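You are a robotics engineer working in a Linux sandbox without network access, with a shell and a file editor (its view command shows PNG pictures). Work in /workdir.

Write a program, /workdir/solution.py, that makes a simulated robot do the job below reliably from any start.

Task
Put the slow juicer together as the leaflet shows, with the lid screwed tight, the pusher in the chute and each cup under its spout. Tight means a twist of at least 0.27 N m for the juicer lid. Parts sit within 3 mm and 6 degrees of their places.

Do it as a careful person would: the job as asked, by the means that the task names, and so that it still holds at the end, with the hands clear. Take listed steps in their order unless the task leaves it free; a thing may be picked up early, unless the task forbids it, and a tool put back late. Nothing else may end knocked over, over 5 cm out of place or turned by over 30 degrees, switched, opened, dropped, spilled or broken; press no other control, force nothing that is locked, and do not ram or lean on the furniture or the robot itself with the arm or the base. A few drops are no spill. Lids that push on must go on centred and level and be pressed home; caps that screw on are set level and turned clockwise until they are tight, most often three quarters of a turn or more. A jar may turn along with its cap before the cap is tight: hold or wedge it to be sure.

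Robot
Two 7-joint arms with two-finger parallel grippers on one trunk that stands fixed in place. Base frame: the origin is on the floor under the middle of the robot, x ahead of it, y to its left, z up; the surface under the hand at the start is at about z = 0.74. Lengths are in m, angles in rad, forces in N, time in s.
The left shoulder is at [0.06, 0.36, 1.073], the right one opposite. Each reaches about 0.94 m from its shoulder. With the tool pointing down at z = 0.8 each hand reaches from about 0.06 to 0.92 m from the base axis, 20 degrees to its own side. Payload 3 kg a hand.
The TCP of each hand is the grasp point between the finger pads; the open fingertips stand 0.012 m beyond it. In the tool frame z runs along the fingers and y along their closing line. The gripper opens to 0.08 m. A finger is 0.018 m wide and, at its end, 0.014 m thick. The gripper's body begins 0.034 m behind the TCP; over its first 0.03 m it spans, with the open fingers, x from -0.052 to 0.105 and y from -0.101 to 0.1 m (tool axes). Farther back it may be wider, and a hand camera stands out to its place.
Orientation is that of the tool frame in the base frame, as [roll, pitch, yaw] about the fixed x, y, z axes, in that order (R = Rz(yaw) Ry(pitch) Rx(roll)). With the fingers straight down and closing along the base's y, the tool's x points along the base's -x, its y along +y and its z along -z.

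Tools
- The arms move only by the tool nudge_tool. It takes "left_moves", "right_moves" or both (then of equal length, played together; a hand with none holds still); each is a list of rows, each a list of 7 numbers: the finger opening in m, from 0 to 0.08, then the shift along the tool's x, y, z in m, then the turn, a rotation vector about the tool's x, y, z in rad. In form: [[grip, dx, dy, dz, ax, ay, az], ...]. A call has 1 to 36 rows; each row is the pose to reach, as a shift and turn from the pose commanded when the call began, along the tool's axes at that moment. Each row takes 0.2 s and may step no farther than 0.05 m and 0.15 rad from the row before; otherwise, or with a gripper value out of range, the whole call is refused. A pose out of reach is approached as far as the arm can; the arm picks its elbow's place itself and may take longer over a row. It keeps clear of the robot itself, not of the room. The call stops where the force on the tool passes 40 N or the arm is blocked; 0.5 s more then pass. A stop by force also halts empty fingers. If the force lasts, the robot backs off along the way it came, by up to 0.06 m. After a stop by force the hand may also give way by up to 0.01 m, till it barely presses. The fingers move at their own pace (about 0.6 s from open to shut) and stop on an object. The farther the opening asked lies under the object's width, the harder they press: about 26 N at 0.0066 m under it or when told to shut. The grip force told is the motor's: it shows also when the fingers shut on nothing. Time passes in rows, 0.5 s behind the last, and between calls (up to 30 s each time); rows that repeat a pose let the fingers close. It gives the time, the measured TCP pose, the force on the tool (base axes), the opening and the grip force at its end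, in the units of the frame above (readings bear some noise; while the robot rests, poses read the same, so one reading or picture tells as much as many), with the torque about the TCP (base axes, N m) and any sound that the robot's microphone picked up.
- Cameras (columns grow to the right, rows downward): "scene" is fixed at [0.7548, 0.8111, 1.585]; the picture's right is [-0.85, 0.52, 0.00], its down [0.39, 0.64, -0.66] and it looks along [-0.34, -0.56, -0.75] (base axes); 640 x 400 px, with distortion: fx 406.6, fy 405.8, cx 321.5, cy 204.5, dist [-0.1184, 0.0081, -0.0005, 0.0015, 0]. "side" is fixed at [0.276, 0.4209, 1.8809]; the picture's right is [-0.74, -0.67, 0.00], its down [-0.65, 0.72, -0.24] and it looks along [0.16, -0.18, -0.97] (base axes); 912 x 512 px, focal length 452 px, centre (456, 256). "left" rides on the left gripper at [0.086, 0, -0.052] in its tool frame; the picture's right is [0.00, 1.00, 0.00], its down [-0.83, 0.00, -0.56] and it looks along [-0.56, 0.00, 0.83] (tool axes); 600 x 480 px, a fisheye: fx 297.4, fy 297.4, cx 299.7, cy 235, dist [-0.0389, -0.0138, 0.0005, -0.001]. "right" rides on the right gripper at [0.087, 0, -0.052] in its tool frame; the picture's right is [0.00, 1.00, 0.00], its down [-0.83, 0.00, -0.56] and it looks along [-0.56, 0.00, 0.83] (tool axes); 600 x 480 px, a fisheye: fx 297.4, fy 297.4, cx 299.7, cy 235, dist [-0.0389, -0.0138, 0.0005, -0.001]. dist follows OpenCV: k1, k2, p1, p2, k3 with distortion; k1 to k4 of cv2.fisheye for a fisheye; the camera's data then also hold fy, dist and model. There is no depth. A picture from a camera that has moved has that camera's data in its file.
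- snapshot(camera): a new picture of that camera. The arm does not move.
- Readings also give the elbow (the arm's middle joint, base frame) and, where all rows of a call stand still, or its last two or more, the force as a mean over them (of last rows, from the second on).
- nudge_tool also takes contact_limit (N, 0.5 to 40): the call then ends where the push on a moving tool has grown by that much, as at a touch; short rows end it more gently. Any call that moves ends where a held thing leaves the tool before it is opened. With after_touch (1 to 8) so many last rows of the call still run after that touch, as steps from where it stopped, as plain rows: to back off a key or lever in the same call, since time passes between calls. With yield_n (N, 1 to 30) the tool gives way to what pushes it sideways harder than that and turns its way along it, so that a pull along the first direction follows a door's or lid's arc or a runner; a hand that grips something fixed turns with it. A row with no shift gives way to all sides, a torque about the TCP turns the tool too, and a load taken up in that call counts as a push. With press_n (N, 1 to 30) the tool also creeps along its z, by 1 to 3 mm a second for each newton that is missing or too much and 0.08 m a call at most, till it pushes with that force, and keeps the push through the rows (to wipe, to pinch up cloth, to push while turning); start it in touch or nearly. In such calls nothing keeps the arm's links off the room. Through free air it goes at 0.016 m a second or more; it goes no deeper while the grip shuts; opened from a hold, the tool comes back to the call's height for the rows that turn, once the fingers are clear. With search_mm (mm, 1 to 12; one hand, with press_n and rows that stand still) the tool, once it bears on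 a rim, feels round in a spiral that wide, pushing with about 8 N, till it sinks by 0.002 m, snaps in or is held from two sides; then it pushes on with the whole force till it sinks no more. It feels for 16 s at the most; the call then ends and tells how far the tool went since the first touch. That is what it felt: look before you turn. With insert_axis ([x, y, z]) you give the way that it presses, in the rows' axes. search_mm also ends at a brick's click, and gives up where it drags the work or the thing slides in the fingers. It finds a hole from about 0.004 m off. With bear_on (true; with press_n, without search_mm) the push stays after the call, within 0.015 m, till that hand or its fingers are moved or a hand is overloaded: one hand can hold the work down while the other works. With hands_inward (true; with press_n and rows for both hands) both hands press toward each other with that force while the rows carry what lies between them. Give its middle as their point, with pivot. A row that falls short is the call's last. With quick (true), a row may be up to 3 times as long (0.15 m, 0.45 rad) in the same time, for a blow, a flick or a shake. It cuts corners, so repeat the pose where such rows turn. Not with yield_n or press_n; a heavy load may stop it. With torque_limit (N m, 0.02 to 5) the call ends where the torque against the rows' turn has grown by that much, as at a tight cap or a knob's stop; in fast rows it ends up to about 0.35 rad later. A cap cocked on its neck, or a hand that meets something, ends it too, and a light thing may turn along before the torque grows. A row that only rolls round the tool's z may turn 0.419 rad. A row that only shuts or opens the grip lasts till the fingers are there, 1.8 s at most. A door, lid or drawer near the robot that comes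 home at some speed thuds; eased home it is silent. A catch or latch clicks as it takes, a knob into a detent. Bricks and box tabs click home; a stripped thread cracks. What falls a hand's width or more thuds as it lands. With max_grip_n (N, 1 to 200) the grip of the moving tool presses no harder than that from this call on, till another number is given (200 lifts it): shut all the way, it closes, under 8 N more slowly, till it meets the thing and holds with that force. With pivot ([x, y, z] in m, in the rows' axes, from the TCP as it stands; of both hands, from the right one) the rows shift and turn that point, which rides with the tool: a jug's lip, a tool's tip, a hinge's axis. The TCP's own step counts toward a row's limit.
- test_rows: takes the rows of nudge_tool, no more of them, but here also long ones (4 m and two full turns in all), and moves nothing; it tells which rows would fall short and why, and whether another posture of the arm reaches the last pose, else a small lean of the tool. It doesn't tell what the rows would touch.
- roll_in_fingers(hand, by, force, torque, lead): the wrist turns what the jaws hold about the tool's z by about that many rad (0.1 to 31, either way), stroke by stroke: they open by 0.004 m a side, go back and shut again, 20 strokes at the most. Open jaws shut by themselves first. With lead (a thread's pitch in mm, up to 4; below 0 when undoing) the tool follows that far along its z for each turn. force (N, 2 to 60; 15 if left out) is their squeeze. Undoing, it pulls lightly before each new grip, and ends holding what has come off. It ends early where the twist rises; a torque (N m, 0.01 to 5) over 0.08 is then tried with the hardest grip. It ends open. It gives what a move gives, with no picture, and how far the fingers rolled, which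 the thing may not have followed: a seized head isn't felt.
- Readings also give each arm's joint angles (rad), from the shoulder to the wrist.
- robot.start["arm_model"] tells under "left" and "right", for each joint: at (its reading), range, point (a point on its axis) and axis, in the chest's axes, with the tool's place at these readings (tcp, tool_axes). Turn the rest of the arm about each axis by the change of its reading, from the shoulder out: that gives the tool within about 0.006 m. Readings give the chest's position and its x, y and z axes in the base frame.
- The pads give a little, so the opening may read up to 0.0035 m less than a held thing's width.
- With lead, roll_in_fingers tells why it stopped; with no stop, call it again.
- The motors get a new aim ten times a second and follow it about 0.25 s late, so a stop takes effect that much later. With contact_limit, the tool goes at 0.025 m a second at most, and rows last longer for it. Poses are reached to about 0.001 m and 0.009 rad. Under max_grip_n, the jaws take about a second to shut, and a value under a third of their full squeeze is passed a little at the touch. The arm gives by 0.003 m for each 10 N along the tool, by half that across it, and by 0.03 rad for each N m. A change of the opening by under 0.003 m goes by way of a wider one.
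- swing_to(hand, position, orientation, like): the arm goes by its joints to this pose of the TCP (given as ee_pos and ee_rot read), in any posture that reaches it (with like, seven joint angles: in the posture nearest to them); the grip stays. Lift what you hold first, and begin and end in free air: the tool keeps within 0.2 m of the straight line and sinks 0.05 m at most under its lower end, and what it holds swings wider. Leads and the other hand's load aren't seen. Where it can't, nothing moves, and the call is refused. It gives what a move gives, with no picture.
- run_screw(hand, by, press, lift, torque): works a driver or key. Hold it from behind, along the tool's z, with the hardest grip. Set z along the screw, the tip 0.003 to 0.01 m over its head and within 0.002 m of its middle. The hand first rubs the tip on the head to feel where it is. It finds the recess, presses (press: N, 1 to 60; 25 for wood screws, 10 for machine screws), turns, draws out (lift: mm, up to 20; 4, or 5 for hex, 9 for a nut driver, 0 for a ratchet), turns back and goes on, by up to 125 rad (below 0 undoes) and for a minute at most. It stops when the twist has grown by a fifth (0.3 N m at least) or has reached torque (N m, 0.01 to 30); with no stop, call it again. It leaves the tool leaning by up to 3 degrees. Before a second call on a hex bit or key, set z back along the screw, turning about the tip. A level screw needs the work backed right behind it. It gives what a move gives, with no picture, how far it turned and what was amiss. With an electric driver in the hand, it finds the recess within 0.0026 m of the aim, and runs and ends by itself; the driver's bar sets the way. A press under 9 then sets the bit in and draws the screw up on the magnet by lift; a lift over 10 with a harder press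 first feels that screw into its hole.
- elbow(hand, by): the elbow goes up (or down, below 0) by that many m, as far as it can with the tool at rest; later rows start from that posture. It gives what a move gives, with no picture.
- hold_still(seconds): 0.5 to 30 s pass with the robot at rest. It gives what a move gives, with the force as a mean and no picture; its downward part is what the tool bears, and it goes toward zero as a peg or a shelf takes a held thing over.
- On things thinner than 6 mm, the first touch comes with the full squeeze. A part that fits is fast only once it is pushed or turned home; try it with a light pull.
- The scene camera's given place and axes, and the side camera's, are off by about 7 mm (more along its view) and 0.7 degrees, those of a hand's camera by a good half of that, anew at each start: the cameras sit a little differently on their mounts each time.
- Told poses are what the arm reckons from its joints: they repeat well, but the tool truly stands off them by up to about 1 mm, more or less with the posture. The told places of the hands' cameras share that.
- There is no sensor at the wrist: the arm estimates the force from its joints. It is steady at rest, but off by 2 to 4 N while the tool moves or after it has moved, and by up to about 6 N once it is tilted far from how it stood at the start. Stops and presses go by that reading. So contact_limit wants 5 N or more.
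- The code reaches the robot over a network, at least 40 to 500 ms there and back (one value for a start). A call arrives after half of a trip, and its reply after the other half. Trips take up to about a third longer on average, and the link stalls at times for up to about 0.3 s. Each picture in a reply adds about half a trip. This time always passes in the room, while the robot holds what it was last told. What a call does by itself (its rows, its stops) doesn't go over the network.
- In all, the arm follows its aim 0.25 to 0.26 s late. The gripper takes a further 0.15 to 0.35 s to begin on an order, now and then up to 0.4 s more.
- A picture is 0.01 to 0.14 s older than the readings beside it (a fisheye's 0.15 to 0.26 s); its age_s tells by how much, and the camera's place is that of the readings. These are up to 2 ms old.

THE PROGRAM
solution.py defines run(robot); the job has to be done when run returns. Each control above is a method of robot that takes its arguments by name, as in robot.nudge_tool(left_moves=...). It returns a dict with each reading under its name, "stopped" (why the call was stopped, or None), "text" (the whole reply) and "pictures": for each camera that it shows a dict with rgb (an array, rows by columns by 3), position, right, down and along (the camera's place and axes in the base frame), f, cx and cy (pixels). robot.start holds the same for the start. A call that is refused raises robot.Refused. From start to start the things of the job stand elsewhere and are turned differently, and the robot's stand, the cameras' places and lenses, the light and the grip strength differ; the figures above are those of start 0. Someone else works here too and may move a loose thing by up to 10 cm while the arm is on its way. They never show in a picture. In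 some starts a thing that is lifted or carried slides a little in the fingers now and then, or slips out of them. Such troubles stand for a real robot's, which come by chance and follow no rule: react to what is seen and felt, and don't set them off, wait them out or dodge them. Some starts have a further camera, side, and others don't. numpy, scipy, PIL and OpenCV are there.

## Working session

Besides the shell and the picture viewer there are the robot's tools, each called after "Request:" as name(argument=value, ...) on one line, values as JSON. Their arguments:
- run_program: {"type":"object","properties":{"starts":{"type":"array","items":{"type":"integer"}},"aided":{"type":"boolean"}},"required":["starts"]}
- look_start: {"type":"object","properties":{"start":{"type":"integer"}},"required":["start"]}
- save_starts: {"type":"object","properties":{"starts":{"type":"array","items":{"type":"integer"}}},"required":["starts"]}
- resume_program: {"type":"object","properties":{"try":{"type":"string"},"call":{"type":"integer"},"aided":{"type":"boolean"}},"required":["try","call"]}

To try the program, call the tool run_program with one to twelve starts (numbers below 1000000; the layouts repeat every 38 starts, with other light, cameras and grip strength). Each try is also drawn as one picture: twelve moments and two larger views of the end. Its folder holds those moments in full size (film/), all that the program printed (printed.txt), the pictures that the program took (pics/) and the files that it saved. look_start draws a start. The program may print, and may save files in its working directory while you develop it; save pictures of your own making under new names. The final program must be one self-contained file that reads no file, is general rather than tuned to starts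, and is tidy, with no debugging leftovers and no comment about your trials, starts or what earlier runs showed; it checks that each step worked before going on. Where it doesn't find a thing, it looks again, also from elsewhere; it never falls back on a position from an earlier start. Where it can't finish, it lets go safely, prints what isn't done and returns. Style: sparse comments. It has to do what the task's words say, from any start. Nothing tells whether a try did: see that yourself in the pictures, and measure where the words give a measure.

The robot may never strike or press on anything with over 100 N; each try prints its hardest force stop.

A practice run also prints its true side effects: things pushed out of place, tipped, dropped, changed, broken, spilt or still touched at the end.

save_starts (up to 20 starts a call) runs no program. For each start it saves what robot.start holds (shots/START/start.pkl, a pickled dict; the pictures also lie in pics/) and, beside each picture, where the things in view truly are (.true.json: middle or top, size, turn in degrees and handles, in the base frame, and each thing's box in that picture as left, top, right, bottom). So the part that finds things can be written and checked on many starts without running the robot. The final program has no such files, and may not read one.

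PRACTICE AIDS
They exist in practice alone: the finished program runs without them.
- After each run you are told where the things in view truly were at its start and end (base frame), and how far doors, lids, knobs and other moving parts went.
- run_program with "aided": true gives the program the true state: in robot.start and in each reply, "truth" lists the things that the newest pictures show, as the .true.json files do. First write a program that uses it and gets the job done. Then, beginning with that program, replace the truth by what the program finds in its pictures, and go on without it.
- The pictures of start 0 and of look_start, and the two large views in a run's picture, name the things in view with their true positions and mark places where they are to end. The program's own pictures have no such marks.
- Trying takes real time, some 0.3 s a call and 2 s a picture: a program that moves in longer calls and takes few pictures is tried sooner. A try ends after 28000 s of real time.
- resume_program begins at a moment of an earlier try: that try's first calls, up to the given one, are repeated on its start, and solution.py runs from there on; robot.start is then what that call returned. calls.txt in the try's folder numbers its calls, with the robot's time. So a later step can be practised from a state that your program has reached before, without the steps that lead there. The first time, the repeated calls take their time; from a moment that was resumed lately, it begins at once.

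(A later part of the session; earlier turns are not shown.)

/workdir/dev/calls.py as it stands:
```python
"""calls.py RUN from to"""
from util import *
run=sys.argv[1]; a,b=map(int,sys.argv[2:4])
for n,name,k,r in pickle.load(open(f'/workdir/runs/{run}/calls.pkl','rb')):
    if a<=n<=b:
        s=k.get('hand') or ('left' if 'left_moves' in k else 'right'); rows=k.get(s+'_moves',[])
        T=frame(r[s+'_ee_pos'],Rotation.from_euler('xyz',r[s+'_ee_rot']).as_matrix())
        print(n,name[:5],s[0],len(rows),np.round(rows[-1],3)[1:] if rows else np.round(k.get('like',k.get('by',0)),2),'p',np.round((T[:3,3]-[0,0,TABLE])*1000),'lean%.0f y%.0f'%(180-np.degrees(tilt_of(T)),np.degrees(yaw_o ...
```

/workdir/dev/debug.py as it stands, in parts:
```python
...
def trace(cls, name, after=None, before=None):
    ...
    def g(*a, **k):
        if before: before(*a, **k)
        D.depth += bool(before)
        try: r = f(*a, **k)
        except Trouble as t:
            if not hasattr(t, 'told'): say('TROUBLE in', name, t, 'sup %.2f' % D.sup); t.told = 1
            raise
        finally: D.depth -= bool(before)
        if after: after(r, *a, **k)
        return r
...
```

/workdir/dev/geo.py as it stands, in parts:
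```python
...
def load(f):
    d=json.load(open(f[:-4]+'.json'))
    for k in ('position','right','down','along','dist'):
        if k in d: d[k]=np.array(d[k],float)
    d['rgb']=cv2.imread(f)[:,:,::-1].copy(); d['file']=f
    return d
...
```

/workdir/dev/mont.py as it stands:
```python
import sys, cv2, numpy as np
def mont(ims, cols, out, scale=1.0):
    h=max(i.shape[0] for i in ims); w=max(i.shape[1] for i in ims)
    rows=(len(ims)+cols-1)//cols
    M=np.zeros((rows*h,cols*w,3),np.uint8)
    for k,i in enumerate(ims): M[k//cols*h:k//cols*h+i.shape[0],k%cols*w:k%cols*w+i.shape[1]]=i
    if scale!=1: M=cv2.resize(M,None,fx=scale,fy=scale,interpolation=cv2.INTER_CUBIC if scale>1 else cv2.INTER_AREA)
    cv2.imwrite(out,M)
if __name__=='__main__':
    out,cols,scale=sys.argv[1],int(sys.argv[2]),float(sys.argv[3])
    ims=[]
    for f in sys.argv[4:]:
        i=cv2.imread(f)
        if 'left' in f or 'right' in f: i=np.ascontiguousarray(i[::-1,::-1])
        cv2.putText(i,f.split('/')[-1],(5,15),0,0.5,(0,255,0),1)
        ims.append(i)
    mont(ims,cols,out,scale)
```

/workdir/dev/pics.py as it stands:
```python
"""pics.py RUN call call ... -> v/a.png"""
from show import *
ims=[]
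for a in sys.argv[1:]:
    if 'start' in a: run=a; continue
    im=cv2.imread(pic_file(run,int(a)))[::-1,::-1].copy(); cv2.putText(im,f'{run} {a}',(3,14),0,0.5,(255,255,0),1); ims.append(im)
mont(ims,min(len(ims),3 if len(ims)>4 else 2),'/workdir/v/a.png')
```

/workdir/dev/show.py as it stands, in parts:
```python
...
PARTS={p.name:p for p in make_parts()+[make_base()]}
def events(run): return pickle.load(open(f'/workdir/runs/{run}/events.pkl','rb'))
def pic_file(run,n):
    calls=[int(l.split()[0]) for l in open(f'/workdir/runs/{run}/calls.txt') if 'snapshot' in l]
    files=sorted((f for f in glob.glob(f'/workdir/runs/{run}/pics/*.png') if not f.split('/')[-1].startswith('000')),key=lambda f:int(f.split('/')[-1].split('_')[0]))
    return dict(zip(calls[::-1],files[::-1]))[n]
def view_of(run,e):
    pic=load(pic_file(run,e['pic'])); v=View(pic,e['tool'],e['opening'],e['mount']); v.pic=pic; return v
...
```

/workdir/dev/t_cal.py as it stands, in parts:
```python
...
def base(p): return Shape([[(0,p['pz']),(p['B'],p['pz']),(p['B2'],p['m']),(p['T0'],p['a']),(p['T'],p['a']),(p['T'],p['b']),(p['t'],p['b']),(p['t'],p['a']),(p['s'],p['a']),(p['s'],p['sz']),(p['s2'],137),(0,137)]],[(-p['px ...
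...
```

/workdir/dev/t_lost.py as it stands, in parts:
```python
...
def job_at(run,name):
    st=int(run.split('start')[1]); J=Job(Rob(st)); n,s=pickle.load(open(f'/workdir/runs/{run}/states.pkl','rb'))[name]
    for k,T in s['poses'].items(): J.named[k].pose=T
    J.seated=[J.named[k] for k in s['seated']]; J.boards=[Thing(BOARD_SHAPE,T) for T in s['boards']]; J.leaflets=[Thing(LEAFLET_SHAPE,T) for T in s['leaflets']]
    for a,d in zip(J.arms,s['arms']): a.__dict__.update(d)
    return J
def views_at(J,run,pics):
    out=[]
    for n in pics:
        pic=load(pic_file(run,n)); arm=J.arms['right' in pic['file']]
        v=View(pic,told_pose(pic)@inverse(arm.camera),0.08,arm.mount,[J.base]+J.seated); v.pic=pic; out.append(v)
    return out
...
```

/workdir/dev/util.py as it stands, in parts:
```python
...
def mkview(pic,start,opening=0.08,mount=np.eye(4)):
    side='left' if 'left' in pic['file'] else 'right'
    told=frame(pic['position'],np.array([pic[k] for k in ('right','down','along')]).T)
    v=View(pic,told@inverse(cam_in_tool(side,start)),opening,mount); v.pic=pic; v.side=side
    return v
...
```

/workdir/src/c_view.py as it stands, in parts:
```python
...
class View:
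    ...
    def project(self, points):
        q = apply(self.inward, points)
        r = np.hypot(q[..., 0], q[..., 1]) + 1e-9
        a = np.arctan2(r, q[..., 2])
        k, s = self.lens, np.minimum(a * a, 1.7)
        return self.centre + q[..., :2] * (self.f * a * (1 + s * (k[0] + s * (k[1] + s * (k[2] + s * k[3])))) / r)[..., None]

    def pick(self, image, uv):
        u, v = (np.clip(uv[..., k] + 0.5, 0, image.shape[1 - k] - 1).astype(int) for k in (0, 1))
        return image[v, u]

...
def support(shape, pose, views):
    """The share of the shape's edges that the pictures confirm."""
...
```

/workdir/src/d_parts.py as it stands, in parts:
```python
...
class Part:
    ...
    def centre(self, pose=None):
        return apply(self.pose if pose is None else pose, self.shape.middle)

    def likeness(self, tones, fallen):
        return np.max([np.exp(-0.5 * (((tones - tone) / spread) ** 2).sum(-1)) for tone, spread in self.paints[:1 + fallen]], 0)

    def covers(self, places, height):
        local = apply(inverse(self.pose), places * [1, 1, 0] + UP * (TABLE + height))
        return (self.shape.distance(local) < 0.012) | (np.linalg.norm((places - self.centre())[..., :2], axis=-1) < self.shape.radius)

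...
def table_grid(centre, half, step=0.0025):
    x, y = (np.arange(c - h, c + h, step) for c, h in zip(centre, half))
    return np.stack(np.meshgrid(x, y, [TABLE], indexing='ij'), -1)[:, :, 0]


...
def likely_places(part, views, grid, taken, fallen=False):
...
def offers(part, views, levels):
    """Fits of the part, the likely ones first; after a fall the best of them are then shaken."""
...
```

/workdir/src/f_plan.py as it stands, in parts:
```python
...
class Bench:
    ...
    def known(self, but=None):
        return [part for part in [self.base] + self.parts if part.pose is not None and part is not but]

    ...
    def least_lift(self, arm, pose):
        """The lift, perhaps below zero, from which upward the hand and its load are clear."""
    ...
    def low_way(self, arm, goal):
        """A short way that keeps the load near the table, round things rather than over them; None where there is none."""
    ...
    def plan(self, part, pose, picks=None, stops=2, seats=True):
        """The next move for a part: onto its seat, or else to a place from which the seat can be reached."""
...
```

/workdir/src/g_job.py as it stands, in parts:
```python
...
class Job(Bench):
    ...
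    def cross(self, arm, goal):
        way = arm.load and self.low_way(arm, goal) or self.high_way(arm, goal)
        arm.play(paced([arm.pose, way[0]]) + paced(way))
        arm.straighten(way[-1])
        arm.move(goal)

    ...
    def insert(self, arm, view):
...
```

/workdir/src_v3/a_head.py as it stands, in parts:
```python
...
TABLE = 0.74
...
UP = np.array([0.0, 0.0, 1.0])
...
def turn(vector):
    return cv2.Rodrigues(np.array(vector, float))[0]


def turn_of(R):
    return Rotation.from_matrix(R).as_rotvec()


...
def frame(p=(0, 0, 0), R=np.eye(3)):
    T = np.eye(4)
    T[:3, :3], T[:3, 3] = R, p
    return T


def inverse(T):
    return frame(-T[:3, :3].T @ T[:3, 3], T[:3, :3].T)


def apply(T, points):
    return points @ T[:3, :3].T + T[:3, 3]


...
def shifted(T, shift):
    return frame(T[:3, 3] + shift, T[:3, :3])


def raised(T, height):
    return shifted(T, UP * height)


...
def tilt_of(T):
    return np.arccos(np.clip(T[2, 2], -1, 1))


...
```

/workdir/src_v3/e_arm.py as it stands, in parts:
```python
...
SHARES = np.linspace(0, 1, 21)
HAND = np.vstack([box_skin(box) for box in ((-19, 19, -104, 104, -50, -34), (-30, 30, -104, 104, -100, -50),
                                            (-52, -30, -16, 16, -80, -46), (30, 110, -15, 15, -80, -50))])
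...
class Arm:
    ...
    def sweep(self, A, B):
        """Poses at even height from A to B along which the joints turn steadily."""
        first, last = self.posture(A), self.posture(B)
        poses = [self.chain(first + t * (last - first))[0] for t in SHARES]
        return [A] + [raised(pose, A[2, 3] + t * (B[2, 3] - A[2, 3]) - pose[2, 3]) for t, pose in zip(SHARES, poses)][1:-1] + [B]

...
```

```bash
cd /workdir/dev; cat > /tmp/t.py <<'EOF'
import sys; sys.path.insert(0,'/workdir/dev')
from util import *
errs=[]
for f in sorted(glob.glob('/workdir/runs/018_*/calls.pkl')):
    last={}
    for n,name,k,r in pickle.load(open(f,'rb')):
        s=k.get('hand') or ('left' if 'left_moves' in k else 'right'); rows=k.get(s+'_moves',[])
        T=frame(r[s+'_ee_pos'],Rotation.from_euler('xyz',r[s+'_ee_rot']).as_matrix())
        if rows and len(k)==1 and s in last and not r.get('stopped'):
            G=last[s]@frame(rows[-1][1:4],turn(rows[-1][4:])); d=inverse(G)@T
            errs.append((np.linalg.norm(turn_of(d[:3,:3])),np.linalg.norm(d[:3,3]),f.split('/')[-2],n,len(rows),np.round(turn_of(d[:3,:3]),3),np.round(r[s+'_joint angles'],2)))
        last[s]=T
errs.sort(key=lambda e:-e[0]); print(len(errs))
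for e in errs[:14]: print('%.3f %.4f'%e[:2],*e[2:])
errs.sort(key=lambda e:-e[1])
for e in errs[:8]: print('%.3f %.4f'%e[:2],*e[2:])
EOF
python3 /tmp/t.py; ls ../runs/018_start12/film; grep -n "^ *280\|^ *347" ../runs/018_start12/calls.txt | cut -c1-300
```

```text
2455
0.051 0.0084 018_start3 244 13 [0.017 0.036 0.031] [-0.38  0.28  0.08  2.21  0.11  0.65 -1.79]
0.047 0.0088 018_start3 245 7 [-0.032 -0.02  -0.027] [-0.34  0.28  0.02  2.19  0.14  0.71 -1.41]
0.042 0.0029 018_start12 278 6 [-0.    -0.001  0.042] [ 1.03  0.36 -0.39  1.7   0.16  1.11  1.29]
0.041 0.0021 018_start9 330 6 [-0.    -0.001  0.041] [ 0.8   0.13 -0.14  1.99  0.03  1.02  1.36]
0.038 0.0026 018_start11 299 6 [-0.     0.     0.038] [ 0.87  0.26 -0.28  1.83  0.09  1.07  1.55]
0.035 0.0033 018_start6 294 6 [0.    0.    0.035] [ 0.88  0.67 -0.42  1.23  0.26  1.29  1.48]
0.033 0.0022 018_start1 360 6 [0.002 0.002 0.033] [ 0.95  0.33 -0.49  1.76  0.18  1.1   1.46]
0.028 0.0032 018_start13 293 6 [-0.008 -0.004  0.027] [ 0.89  0.04 -0.29  2.12  0.01  0.98  1.61]
0.017 0.0026 018_start0 345 6 [-0.    -0.     0.017] [ 1.16  0.5  -0.53  1.53  0.27  1.19  1.17]
0.015 0.0010 018_start4 336 6 [-0.001 -0.002  0.015] [ 0.54 -0.08  0.1   2.26  0.06  0.96  1.75]
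0.014 0.0019 018_start16 329 6 [-0.    -0.     0.014] [ 0.99  0.02 -0.27  2.13  0.02  0.99  1.25]
0.012 0.0030 018_start3 133 6 [ 0.003 -0.009  0.008] [ 0.56  0.32  0.02  1.97 -0.02  0.83 -0.41]
0.012 0.0011 018_start9 215 3 [ 0.011 -0.005 -0.004] [ 0.7  -0.21  0.03  2.84  0.04  0.52 -0.68]
0.012 0.0074 018_start4 80 3 [ 0.004 -0.006 -0.009] [ 0.77  0.41  0.    2.21  0.04  0.49 -0.53]
0.047 0.0088 018_start3 245 7 [-0.032 -0.02  -0.027] [-0.34  0.28  0.02  2.19  0.14  0.71 -1.41]
0.051 0.0084 018_start3 244 13 [0.017 0.036 0.031] [-0.38  0.28  0.08  2.21  0.11  0.65 -1.79]
0.012 0.0074 018_start4 80 3 [ 0.004 -0.006 -0.009] [ 0.77  0.41  0.    2.21  0.04  0.49 -0.53]
0.009 0.0055 018_start16 202 27 [-0.008  0.002 -0.005] [ 0.64  0.73  0.6   1.62 -0.47  0.94 -0.32]
0.008 0.0046 018_start4 397 27 [-0.006  0.002 -0.006] [ 0.88  0.93  0.42  1.18 -0.38  1.11 -0.77]
0.007 0.0045 018_start3 58 21 [-0.006  0.004 -0.001] [ 0.34  0.28  0.4   2.23 -0.18  0.65 -1.26]
0.006 0.0045 018_start13 145 28 [-0.004 -0.004  0.001] [ 0.94  0.92  0.39  1.19 -0.28  1.12  1.25]
0.006 0.0044 018_start13 60 25 [-0.002  0.004 -0.004] [ 0.9   0.64  0.26  1.66 -0.21  0.88 -1.22]
00_0s.png
01_24s.png
02_49s.png
03_92s.png
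04_118s.png
05_150s.png
06_189s.png
07_238s.png
08_295s.png
09_347s.png
10_438s.png
11_551s.png
280:280 461.8 s nudge_tool
```

View /workdir/runs/018_start12/film.png

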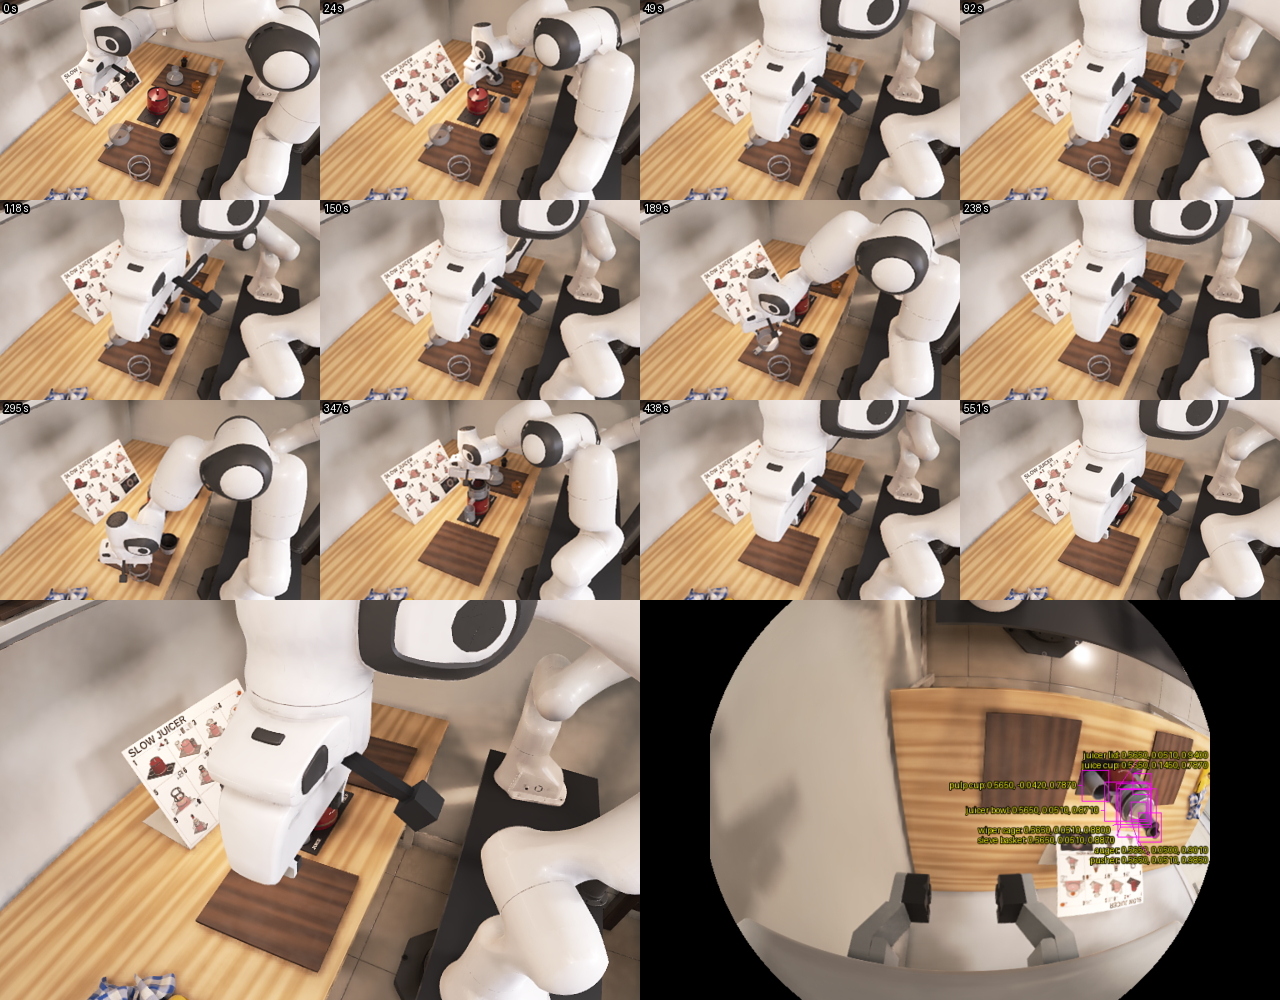

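```bash
cd /workdir/dev; cat > /tmp/t.py <<'EOF'
import sys; sys.path.insert(0,'/workdir/dev')
from t_lost import *
ims=[]
for run,name,n in (('018_start3','auger',243),('018_start3','auger',240),('018_start12','seal',None),('018_start0','seal',None)):
    J=job_at(run,name); b=J.base.pose[:3,3]
    if n is None:
        calls=[int(l.split()[0]) for l in open(f'/workdir/runs/{run}/calls.txt') if 'snapshot' in l]
        n=[c for c in calls if 'right' in pic_file(run,c)][0]
    v=views_at(J,run,[n])[0]; im=v.pic['rgb'][:,:,::-1].copy(); im=cv2.resize(im,None,fx=1.2,fy=1.2)
    for dy,c in ((0.66,(0,255,0)),(0.68,(255,255,0)),(0.70,(0,0,255)),(0.72,(255,0,255))):
        for u in v.project(np.linspace(b+[-0.24,-dy,0],b+[0.3,-dy,0],28)): cv2.circle(im,np.int32(u*1.2),1,c,-1)
    ims.append(im[::-1,::-1].copy())
mont(ims,2,'/workdir/v/a.png')
EOF
python3 /tmp/t.py
```

```text
(no output)
```

View /workdir/v/a.png

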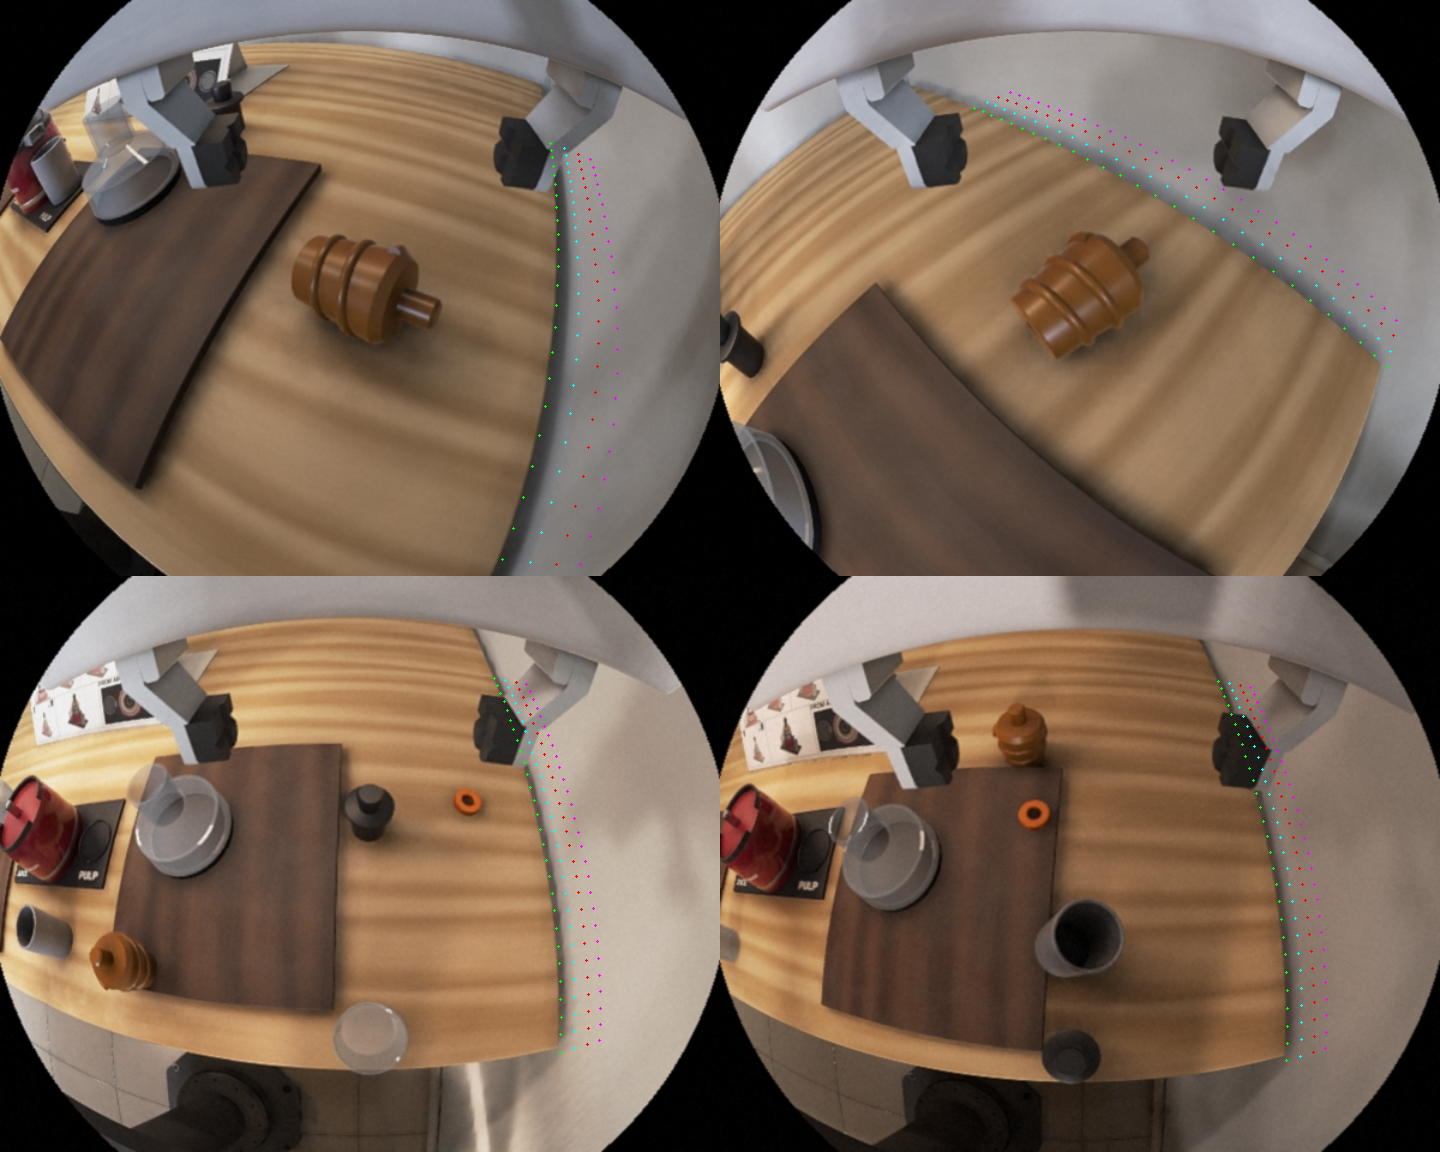

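```bash
cd /workdir/dev; cat > /tmp/t.py <<'EOF'
import sys; sys.path.insert(0,'/workdir/dev')
from t_lost import *
ims=[]
for run,name in (('018_start12','seal'),('018_start0','seal')):
    J=job_at(run,name); b=J.base.pose[:3,3]
    calls=[int(l.split()[0]) for l in open(f'/workdir/runs/{run}/calls.txt') if 'snapshot' in l]
    n=[c for c in calls if 'right' in pic_file(run,c)][0]
    v=views_at(J,run,[n])[0]; im=v.pic['rgb'][:,:,::-1].copy(); im=cv2.resize(im,None,fx=4,fy=4,interpolation=cv2.INTER_CUBIC)
    for dy,c in ((0.66,(0,255,0)),(0.68,(255,255,0)),(0.70,(0,0,255)),(0.72,(255,0,255))):
        for u in v.project(np.linspace(b+[-0.9,-dy,-.74],b+[0,-dy,-.74],12)): cv2.circle(im,np.int32((u+0.5)*4),2,c,-1)
    ims.append(im[::-1,::-1][1500:1920,1200:1800].copy())
mont(ims,2,'/workdir/v/a.png')
# nearest approach to the wall in all calls
out=[]
for f in sorted(glob.glob('/workdir/runs/01[348]_*/calls.pkl')):
    run=f.split('/')[-2]; st=int(run.split('start')[1]); 
    try: J=job_at(run,'juice cup')
    except Exception as e: continue
    b=J.base.pose[:3,3]
    for n,name,k,r in pickle.load(open(f,'rb')):
        for arm in J.arms:
            s=arm.side
            if k.get('hand')==s or s+'_moves' in k:
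                T=frame(r[s+'_ee_pos'],Rotation.from_euler('xyz',r[s+'_ee_rot']).as_matrix()); y=arm.sign*(apply(T,HAND)[:,1]-b[1])
                out.append((round(y.max(),3),run,n,s,np.round(HAND[y.argmax()]*1000),round(arm.sign*(r[s+'_elbow'][1]-b[1]),3),(r.get('stopped') or '')[:60],r[s+'_ft_force']))
for o in sorted(out,key=lambda o:-o[0])[:12]: print(*o)
print()
for o in sorted(out,key=lambda o:-o[5])[:10]: print(*o)
EOF
python3 /tmp/t.py
```

```text
0.684 013_start0 1 right [  30. -104. -100.] 0.494  [1.2, 2.6, -1.8]
0.684 013_start0 2 right [  19. -104.  -34.] 0.407 stopped (right hand): the force on the tool passed its limit [0.7, 0.2, -1.1]
0.684 013_start0 3 right [ -19. -104.  -34.] 0.406  [1.6, 3.5, -1.0]
0.684 013_start15 1 right [  30. -104. -100.] 0.459  [2.4, 0.5, -1.3]
0.684 013_start15 2 right [  30. -104. -100.] 0.459  [1.7, 3.3, -2.1]
0.684 018_start3 244 right [110. -15. -80.] 0.467  [-11.1, 19.2, 2.2]
0.68 014_start1 223 right [110. -15. -80.] 0.372  [0.9, 0.3, -0.7]
0.68 014_start1 224 right [110. -15. -80.] 0.408  [0.2, 0.6, 0.8]
0.678 018_start1 279 right [110. -15. -80.] 0.381  [-0.6, 1.4, 0.3]
0.678 018_start3 245 right [110. -15. -80.] 0.464  [0.5, -1.1, 0.3]
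0.676 014_start1 226 right [110. -15. -80.] 0.412  [-0.3, 1.1, 0.4]
0.676 014_start1 227 right [110. -15. -80.] 0.429  [-0.8, -0.6, -0.2]

0.583 013_start7 145 left [ -30.  104. -100.] 0.596  [2.8, -1.3, -1.7]
0.584 013_start7 226 left [-19. 104. -34.] 0.584  [0.4, 0.7, -2.5]
0.456 013_start15 314 right [ -30. -104. -100.] 0.569  [2.9, -1.6, -1.7]
0.535 018_start0 347 right [ -30. -104. -100.] 0.562 stopped in row 15 (right hand): the arm was blocked; the com [0.4, 0.2, -0.8]
0.548 014_start0 279 right [ -30. -104. -100.] 0.553  [-0.3, 1.7, -1.8]
0.585 018_start12 282 right [ -30. -104. -100.] 0.551  [1.0, 2.7, 0.5]
0.542 018_start0 349 right [ -30. -104. -100.] 0.549  [0.4, 0.9, -1.5]
0.548 013_start0 285 right [ -30. -104. -100.] 0.548  [-1.3, -0.8, -1.4]
0.573 018_start12 280 right [ -30. -104.  -50.] 0.547 stopped in row 21 (right hand): the arm was blocked (forearm [-0.3, 0.9, -0.4]
0.585 014_start19 78 left [ -30.  104. -100.] 0.531  [0.8, -0.1, -1.2]
```

View /workdir/v/a.png

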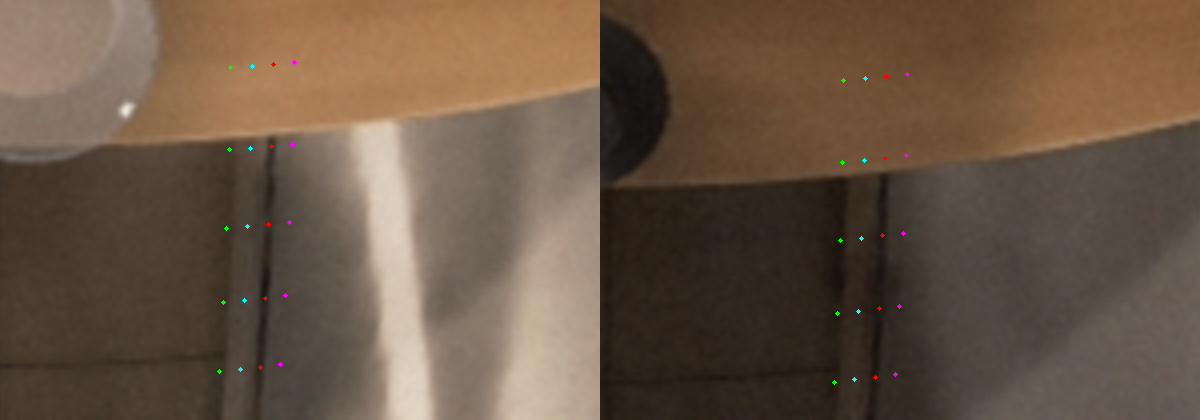

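```bash
cd /workdir/dev; grep snapshot ../runs/018_start10/calls.txt | awk '$1>90{printf "%s ",$1}'; python3 t_lost.py 018_start10 'pulp cup' 394 -150 97 100;  python3 /tmp/t.py >/dev/null; cat > /tmp/t3.py <<'EOF'
import sys; sys.path.insert(0,'/workdir/dev')
from t_lost import *
run,name=sys.argv[1:3]; J=job_at(run,name); p=J.named[name]; p.pose=frame([float(sys.argv[3])/1000,float(sys.argv[4])/1000,TABLE]); p.fell=True
vs=views_at(J,run,map(int,sys.argv[5:]))
grid=table_grid(p.centre()[:2],(0.16,0.16))
for o in offers(p,vs,[(grid,J.known(p))]):
    if o.score>0.2: print('%.2f sup %.2f'%(o.score,support(p.round,o.pose,o.views)),np.round(p.centre(o.pose)*1000),round(np.degrees(tilt_of(o.pose))),len(o.views),[x.name for x in J.known(p) if x.covers(p.centre(o.pose),0.03)])
print(np.round(np.array(likely_places(p,vs,grid,J.known(p),True))*1000))
EOF
python3 /tmp/t3.py 018_start10 'pulp cup' 394 -150 97 100; python3 pics.py 018_start10 97 100
```

```text
97 100 106 110 113 119 123 126 132 136 140 143 147 150 154 160 163 167 170 173 179 183 186 192 196 199 202 205 False [ 394. -150.  740.    0.    0.    0.] 0.0 0.02625092725680486 8.723311424255371
0.39 sup 0.39 [421. -91. 771.] 93 2 []
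0.21 sup 0.23 [ 423. -103.  786.] 54 2 []
0.21 sup 0.21 [279. -49. 782.] 89 2 ['sieve']
0.30 sup 0.30 [246. -43. 781.] 96 2 ['sieve']
0.37 sup 0.37 [230. -30. 771.] 57 2 []
0.34 sup 0.34 [468. -82. 768.] 84 2 []
0.28 sup 0.28 [469. -93. 781.] 170 2 []
0.39 sup 0.39 [421. -91. 771.] 93 2 []
0.37 sup 0.37 [230. -30. 771.] 57 2 []
0.34 sup 0.34 [468. -82. 768.] 84 2 []
0.30 sup 0.30 [246. -43. 781.] 96 2 ['sieve']
0.31 sup 0.31 [471. -92. 781.] 158 2 []
0.34 sup 0.34 [ 422. -104.  786.] 60 2 []
0.39 sup 0.39 [266. -54. 791.] 99 2 ['sieve']
0.32 sup 0.32 [256. -15. 768.] 58 2 []
0.24 sup 0.24 [ 416. -109.  793.] 166 2 []
0.34 sup 0.34 [220. -17. 741.] 38 2 []
[[ 427.  -92.  740.]
 [ 279.  -30.  740.]
 [ 234.  -40.  740.]
 [ 467.  -92.  740.]
 [ 234. -197.  740.]]
```

View /workdir/v/a.png

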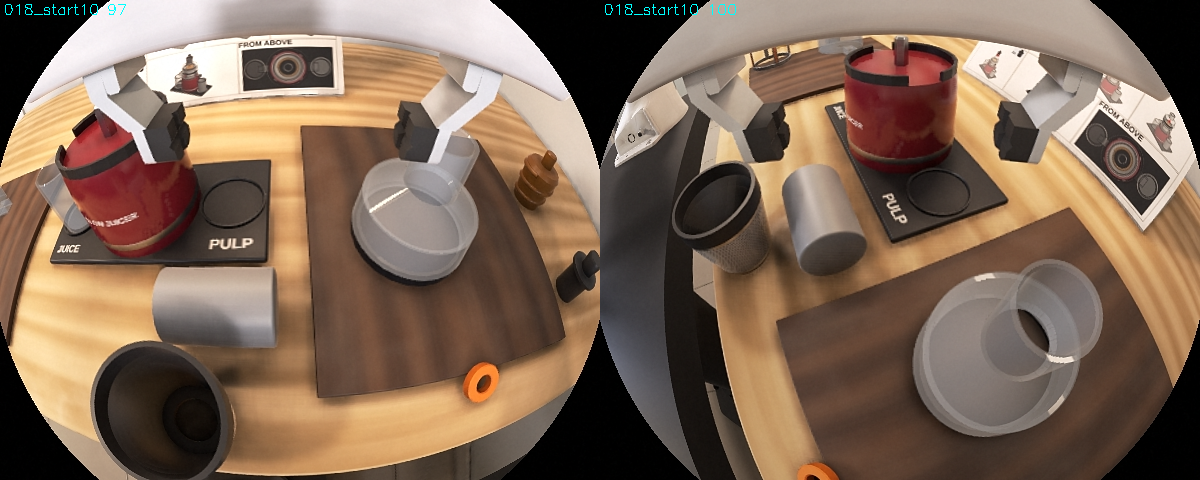

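```bash
cd /workdir/dev; cat > /tmp/t.py <<'EOF'
import sys; sys.path.insert(0,'/workdir/dev')
from show import *
from collections import defaultdict
acc=defaultdict(list)
for run in sorted(glob.glob('/workdir/runs/01[578]_*')):
    run=run.split('/')[-1]; seen=set()
    for e in events(run):
        if e['kind']!='inspect' or e['pose'][2,3]>0.82: continue
        lies=tilt_of(e['pose'])>0.9
        if (e['name'],lies) in seen and not lies: continue
        seen.add((e['name'],lies)); p=PARTS[e['name']]; v=view_of(run,e)
        # tones within the outline
        m=np.zeros_like(v.free); cv2.fillConvexPoly(m,cv2.convexHull(np.int32(v.project(apply(e['pose'],p.round.creases[:,:3])))),1)
        m=cv2.erode(m,np.ones((5,5),np.uint8))&v.free
        t=v.tone[m>0]; acc[e['name'],lies].append((np.median(t,0),p.likeness(t,True).mean()))
for k in sorted(acc):
    a=np.array([x[0] for x in acc[k]]); l=np.array([x[1] for x in acc[k]]); print(k,len(a),a.mean(0).round(2),a.std(0).round(2),'likeness %.2f min %.2f'%(l.mean(),l.min()))
pic=load(pic_file('018_start10',97)); vw=mkview(pic,10)
for u,v in ((215,280),(215,305),(250,330),(255,240),(400,340),(280,130)): print(vw.tone[479-v-4:479-v+4,599-u-4:599-u+4].reshape(-1,3).mean(0))
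EOF
python3 /tmp/t.py
```

```text
Traceback (most recent call last):
  File "/tmp/t.py", line 11, in <module>
    seen.add((e['name'],lies)); p=PARTS[e['name']]; v=view_of(run,e)
                                                      ~~~~~~~^^^^^^^
  File "/workdir/dev/show.py", line 11, in view_of
    pic=load(pic_file(run,e['pic'])); v=View(pic,e['tool'],e['opening'],e['mount']); v.pic=pic; return v
             ~~~~~~~~^^^^^^^^^^^^^^
  File "/workdir/dev/show.py", line 9, in pic_file
    return dict(zip(calls[::-1],files[::-1]))[n]
           ~~~~~~~~~~~~~~~~~~~~~~~~~~~~~~~~~~^^^
KeyError: 151
```

```bash
cd /workdir/dev; sed -i 's/seen.add((e\[.name.\],lies)); p=PARTS\[e\[.name.\]\]; v=view_of(run,e)/seen.add((e["name"],lies)); p=PARTS[e["name"]]\n        try: v=view_of(run,e)\n        except KeyError: continue/' /tmp/t.py; python3 /tmp/t.py; for r in ../runs/01[578]_*; do echo $r $(grep -c snapshot $r/calls.txt) $(ls $r/pics/*.png | wc -l); done | head -8
```

```text
('auger', np.False_) 10 [-0.57  0.22  0.24] [0.07 0.02 0.06] likeness 0.61 min 0.42
('auger', np.True_) 8 [-0.56  0.18  0.2 ] [0.07 0.03 0.03] likeness 0.54 min 0.41
('bowl', np.False_) 14 [-0.2  -0.09 -0.26] [0.1  0.04 0.02] likeness 0.62 min 0.57
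('bowl', np.True_) 22 [-0.01 -0.09 -0.24] [0.05 0.01 0.02] likeness 0.62 min 0.58
('cage', np.False_) 11 [-0.57  0.02 -0.18] [0.13 0.03 0.03] likeness 0.40 min 0.34
('juice cup', np.False_) 20 [-0.07 -0.12 -0.26] [0.15 0.05 0.04] likeness 0.60 min 0.36
('juice cup', np.True_) 8 [-0.04 -0.11 -0.28] [0.03 0.02 0.02] likeness 0.63 min 0.53
('lid', np.False_) 11 [-0.03 -0.18 -0.31] [0.07 0.02 0.01] likeness 0.50 min 0.34
('pulp cup', np.False_) 16 [-0.6  -0.17 -0.31] [0.33 0.04 0.02] likeness 0.30 min 0.17
('pusher', np.False_) 10 [-0.93 -0.15 -0.28] [0.09 0.02 0.01] likeness 0.50 min 0.39
('pusher', np.True_) 2 [-0.86 -0.15 -0.24] [0.02 0.01 0.02] likeness 0.41 min 0.36
('seal', np.False_) 12 [-0.36  0.41  0.45] [0.15 0.04 0.02] likeness 0.58 min 0.38
('sieve', np.False_) 11 [-1.38 -0.12 -0.26] [0.2  0.04 0.03] likeness 0.59 min 0.47
[ 0.128 -0.149 -0.246]
[ 0.023 -0.183 -0.318]
[-0.102 -0.226 -0.374]
[-0.507 -0.104 -0.229]
[-0.673  0.052 -0.136]
[ 0.127 -0.017  0.081]
../runs/015_start10 34 38
../runs/015_start13 66 70
../runs/015_start2 73 77
../runs/015_start7 23 27
../runs/017_start10 47 51
../runs/017_start13 93 97
../runs/017_start2 117 121
../runs/017_start7 128 132
```

```bash
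cd /workdir; grep -h "left the tool" runs/01[1-48]_*/log.txt | wc -l; for f in runs/01[1-48]_*/log.txt; do grep -A14 "left the tool" $f | grep "left the tool\|slipped\|heard\|refresh" | awk '/left the tool/{n=0} {n++; if(n<=4) print}' | sed 's/F \[.*w 0.0//; s/stopped in //; s/the held thing left the tool//; s/TROUBLE in//; s/out of the fingers sup.*//; s/  */ /g' | cut -c1-120 | tr '\n' '|' | sed "s#^#$(basename $(dirname $f)): #; s/| *\([0-9]* [0-9]* \. {\)/\n      \1/g"; echo; done | grep -v "^$" | cut -c1-300
```

```text
18
012_start1: 495 737 . {} z254.0 row 7 (right hand): |495 737 carry the auger slipped out of the fingers|
012_start10: 168 308 . {} z210.0 row 14 (left hand): heard: thud|168 308 recover the pulp cup slipped out of the fingers|176 320 refresh pulp cup False p[295.4 59. 140.6] t1.7 y-4 | err[-68. -37. 149.] true t83 y99.0|
013_start18: 242 408 . {} z282.6 row 10 (right hand): heard: thud|242 408 carry the auger slipped out of the fingers|249 421 refresh auger False p[ 680.6 -135.4 0. ] t0.0 y0 | err[-50. -86. 14.] true t84 y-157.0|279 468 refresh auger True p[755.1 -85.3 22. ] t83.3 y-28 | err[ 2. -1. -1.] true t84 y-
013_start4: 247 365 . {} z251.1 row 23 (left hand): heard: thud|247 365 carry the cage slipped out of the fingers|255 375 refresh cage True p[482.5 175.3 10.7] t0.0 y52 | err[-2. -1. -0.] true t0 y52.0|261 383 refresh cage True p[482.6 174.9 10.5] t0.0 y52 | err[-1. -1. -0.] true t0 y52.0|
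013_start9: 115 184 . {} z193.9 row 12 (left hand): heard: thud|115 184 carry the bowl slipped out of the fingers|122 193 refresh bowl True p[610.3 239.9 10.7] t0.0 y79 | err[-1. -1. -0.] true t0 y78.0|128 203 refresh bowl True p[610. 239.7 10.8] t0.0 y79 | err[-1. -1. -0.] true t0 y78.0|
014_start0:  91 158 . {} z104.0 row 4 (right hand): | 91 158 carry the pulp cup slipped | 98 168 refresh pulp cup True p[ 453.6 -326.5 6.2] t15.0 y3 | err[-1. 0. -0.] true t15 y9.0
      293 497 . {} z347.6 row 21 (right hand): |293 497 carry the pusher slipped |303 514 refresh pusher True p[761.5 -5.7 15.6] t33.3 y-42 | err[274. 160. 10.] true t82 y-26.0|313 541 refresh pusher False p[761.5 -5.7 15.6] t33.3 y-42 | err[274. 160. 10.] true t82 y-26.0
      351 607 . {} z168.5 row 8 (right hand): heard: thud|351 607 carry the pusher slipped |358 616 refresh pusher False p[ 464.1 -131.3 0. ] t0.0 y0 | err[342. -4. 706.] true t82 y-97.0|
014_start10:  90 172 . {} z112.8 row 4 (right hand): | 90 172 carry the pulp cup slipped | 97 185 refresh pulp cup True p[ 294.6 -207.5 10.9] t0.0 y-7 | err[-0. -0. -0.] true t0 y111.0|
014_start11: 154 288 . {} z194.0 row 12 (right hand): heard: thud|154 288 carry the seal slipped |161 298 refresh seal True p[445.5 1.4 -0.1] t0.0 y-6 | err[-2. -1. -0.] true t180 y-50.0|171 317 refresh seal True p[448. 0.4 -0.2] t0.0 y-8 | err[ 1. -2. -0.] true t180 y-50.0|
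014_start18: 131 228 . {} z192.1 row 10 (left hand): heard: thud|131 228 carry the bowl slipped |138 238 refresh bowl True p[667.6 293.8 10.8] t0.0 y84 | err[ 2. 1. -0.] true t0 y83.0|144 248 refresh bowl True p[667.5 293.6 10.7] t0.0 y84 | err[ 2. 1. -0.] true t0 y83.0
      327 579 . {} z274.5 row 10 (right hand): heard: thud|327 579 carry the pusher slipped |334 589 refresh pusher True p[ 425.5 -388. 10.8] t0.0 y7 | err[ 0. -0. -0.] true t0 y-57.0|340 602 refresh pusher True p[ 425.5 -388.1 10.8] t0.0 y-4 | err[ 0. -0. -0.] true t0 y-57.0|
018_start0:  92 154 . {} z104.0 row 7 (right hand): | 92 154 carry the pulp cup slipped | 99 164 refresh pulp cup True p[ 448.6 -341.2 0.1] t0.0 y5 | err[-1. -0. 0.] true t0 y18.0|105 172 refresh pulp cup True p[ 448.7 -341.3 0. ] t0.0 y7 | err[-1. -0. 0.] true t0 y18.0
      291 455 . {} z242.7 row 15 (right hand): |291 455 carry the lid slipped |298 467 refresh lid True p[511.4 -76.9 11.3] t0.0 y5 | err[-1. 0. 0.] true t0 y144.0|304 486 refresh lid True p[511.5 -76.8 11.1] t0.0 y6 | err[-0. 0. 0.] true t0 y144.0|
018_start1: 143 237 . {} z122.5 row 10 (left hand): |143 237 carry the bowl slipped |150 246 refresh bowl True p[649. 272.3 11. ] t0.0 y-53 | err[ 2. -1. -0.] true t0 y-52.0|156 256 refresh bowl True p[648.7 271.6 10.8] t0.0 y-52 | err[ 2. -1. -0.] true t0 y-52.0|
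018_start10:  93 172 . {} z103.8 row 14 (right hand): | 93 172 carry the pulp cup slipped |100 184 refresh pulp cup False p[ 394.1 -149.6 0. ] t0.0 y0 | err[ 43. -52. 11.] true t90 y1.0|136 268 refresh pulp cup True p[165.7 258.8 -38.9] t37.6 y55 | err[-202. 374. -36.] true t90 y1.0|
018_start18:  64 118 . {} z163.5 row 10 (right hand): | 64 118 carry the juice cup slipped | 65 119 . heard: thud, thud, thud| 71 128 refresh juice cup True p[ 254. -269.2 30.3] t92.5 y-29 | err[-17. 292. 741.] true t90 y111.0|
018_start3: 177 342 . {} z93.4 row 11 (left hand): |177 342 carry the cage slipped |185 355 refresh cage True p[483.9 388.2 10.8] t0.0 y79 | err[-0. 2. -0.] true t0 y169.0|191 365 refresh cage True p[483.9 388.1 10.5] t0.0 y79 | err[-0. 2. -0.] true t0 y169.0|
```

```bash
cd /workdir/dev; cat t_way.py; python3 calls.py 018_start18 61 65; cat > /tmp/t.py <<'EOF'
import sys; sys.path.insert(0,'/workdir/dev')
from t_lost import *
J=job_at('018_start18','juice cup'); p=J.parts[0]; P=J.plan(p,p.pose); arm=P.pick.arm
arm.load,arm.held,arm.width=p,inverse(P.pick.grip),P.pick.width; arm.pose=raised(p.pose@P.pick.grip,0.018)
goal=shifted(P.goal@P.pick.grip,p.lead)
direct=arm.sweep(arm.pose,goal); aside=np.cross(UP,goal[:3,3]-arm.pose[:3,3])
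for bow in (0,.2,.4,.5,.6):
    way=[shifted(pose,aside*bow*np.sin(np.pi*t)) for t,pose in zip(SHARES,direct)]
    print(bow,[int((w[0,3])*1000) for w in way][::2],[int((w[2,3]+J.least_lift(arm,w)-TABLE)*1000) for w in way])
print([int((w[2,3]-TABLE)*1000) for w in J.low_way(arm,goal)])
for q in J.parts: print(q.name,np.round(q.centre()*1000))
EOF
python3 /tmp/t.py
```

```text
from t_plan import *
for st in map(int,sys.argv[1:]):
    J=world(st); print(st,end=': '); t0=time.time()
    for p in J.parts:
        if p.pose is None: p.pose=frame([5,5,0])
    for p in J.parts:
        if p.pose[0,3]<4:
            P=J.plan(p,p.pose); arm=P.pick.arm; arm.pose=raised(p.pose@P.pick.grip,0.018); arm.load=p; arm.held=inverse(P.pick.grip); arm.width=P.pick.width
            goal=shifted(P.goal@P.pick.grip,p.lead if P.seats else UP*0.025); t1=time.time()
            w=J.low_way(arm,goal)
            if w is None: print(p.name[:5],'NONE',end=' | ')
            else:
                rows=paced([arm.pose,w[0]])+paced(w); z=[(T@arm.held)[2,3]-TABLE for T in rows]
                G=np.array([gap_between(a,b) for a,b in zip([arm.pose]+rows,rows)]).max(0); assert G[0]<0.048 and G[1]<0.145,G
                print(p.name[:5],''.join(str(min(9,int(v/0.03))) for v in z),'%.1fs'%(time.time()-t1),end=' | ')
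            arm.load=None
        p.pose=J.seat_of(p); J.seated.append(p)
    print(flush=True)
61 nudge r 3 [-0.    -0.     0.034 -0.001 -0.     0.004] p [ 586. -292.   81.] lean0 y22 q [ 0.16  0.39 -0.03  2.29  0.04  0.46 -0.28] el [ 0.25 -0.33  1.33] 
62 nudge r 2 [0. 0. 0. 0. 0. 0.] p [ 586. -292.   81.] lean0 y22 q [ 0.16  0.39 -0.03  2.29  0.04  0.46 -0.28] el [ 0.25 -0.33  1.33] 
63 nudge r 3 [-0.     0.    -0.018  0.     0.     0.   ] p [ 586. -292.   99.] lean0 y22 q [ 0.16  0.34 -0.03  2.3   0.03  0.5  -0.28] el [ 0.24 -0.33  1.34] 
64 nudge r 16 [-0.12   0.35  -0.03   0.001  0.005 -1.502] p [ 463. -102.  163.] lean0 y69 q [ 0.32  0.08  0.24  2.47 -0.04  0.58 -0.62] el [ 0.15 -0.31  1.38] stopped in row 10 (right hand)
65 nudge r 2 [0. 0. 0. 0. 0. 0.] p [ 464. -104.  162.] lean0 y69 q [ 0.32  0.08  0.24  2.47 -0.04  0.59 -0.61] el [ 0.15 -0.31  1.38] 
0 [586, 596, 604, 609, 612, 611, 608, 602, 593, 580, 566] [99, 99, 99, 99, 99, 111, 111, 111, 147, 207, 207, 207, 231, 231, 231, 231, 207, 207, 207, 111, 99]
0.2 [586, 573, 560, 549, 541, 537, 538, 542, 549, 557, 566] [99, 99, 99, 99, 99, 99, 99, 99, 111, 207, 207, 207, 231, 231, 231, 231, 219, 207, 207, 111, 99]
0.4 [586, 550, 517, 489, 471, 463, 467, 482, 506, 535, 566] [99, 99, 99, 99, 99, 99, 99, 99, 99, 99, 99, 99, 195, 207, 207, 207, 207, 207, 207, 111, 99]
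0.5 [586, 539, 495, 460, 436, 426, 432, 452, 484, 523, 566] [99, 99, 99, 99, 99, 99, 99, 99, 99, 99, 99, 99, 111, 123, 147, 195, 207, 207, 207, 111, 99]
0.6 [586, 527, 473, 430, 401, 389, 397, 422, 462, 512, 566] [99, 99, 99, 99, 99, 99, 99, 99, 99, 99, 99, 99, 99, 111, 111, 123, 147, 195, 195, 111, 99]
[99, 99, 99, 99, 99, 99, 99, 99, 99, 108, 136, 165, 195, 207, 207, 207, 207, 207, 207, 169, 130]
juice cup [ 586. -292.  790.]
pulp cup [ 424. -518.  779.]
bowl [662. 290. 777.]
seal [ 606. -550.  745.]
cage [459. 330. 782.]
sieve [463. 205. 789.]
auger [ 695. -153.  781.]
lid [ 724. -374.  799.]
pusher [ 441. -402.  785.]
```

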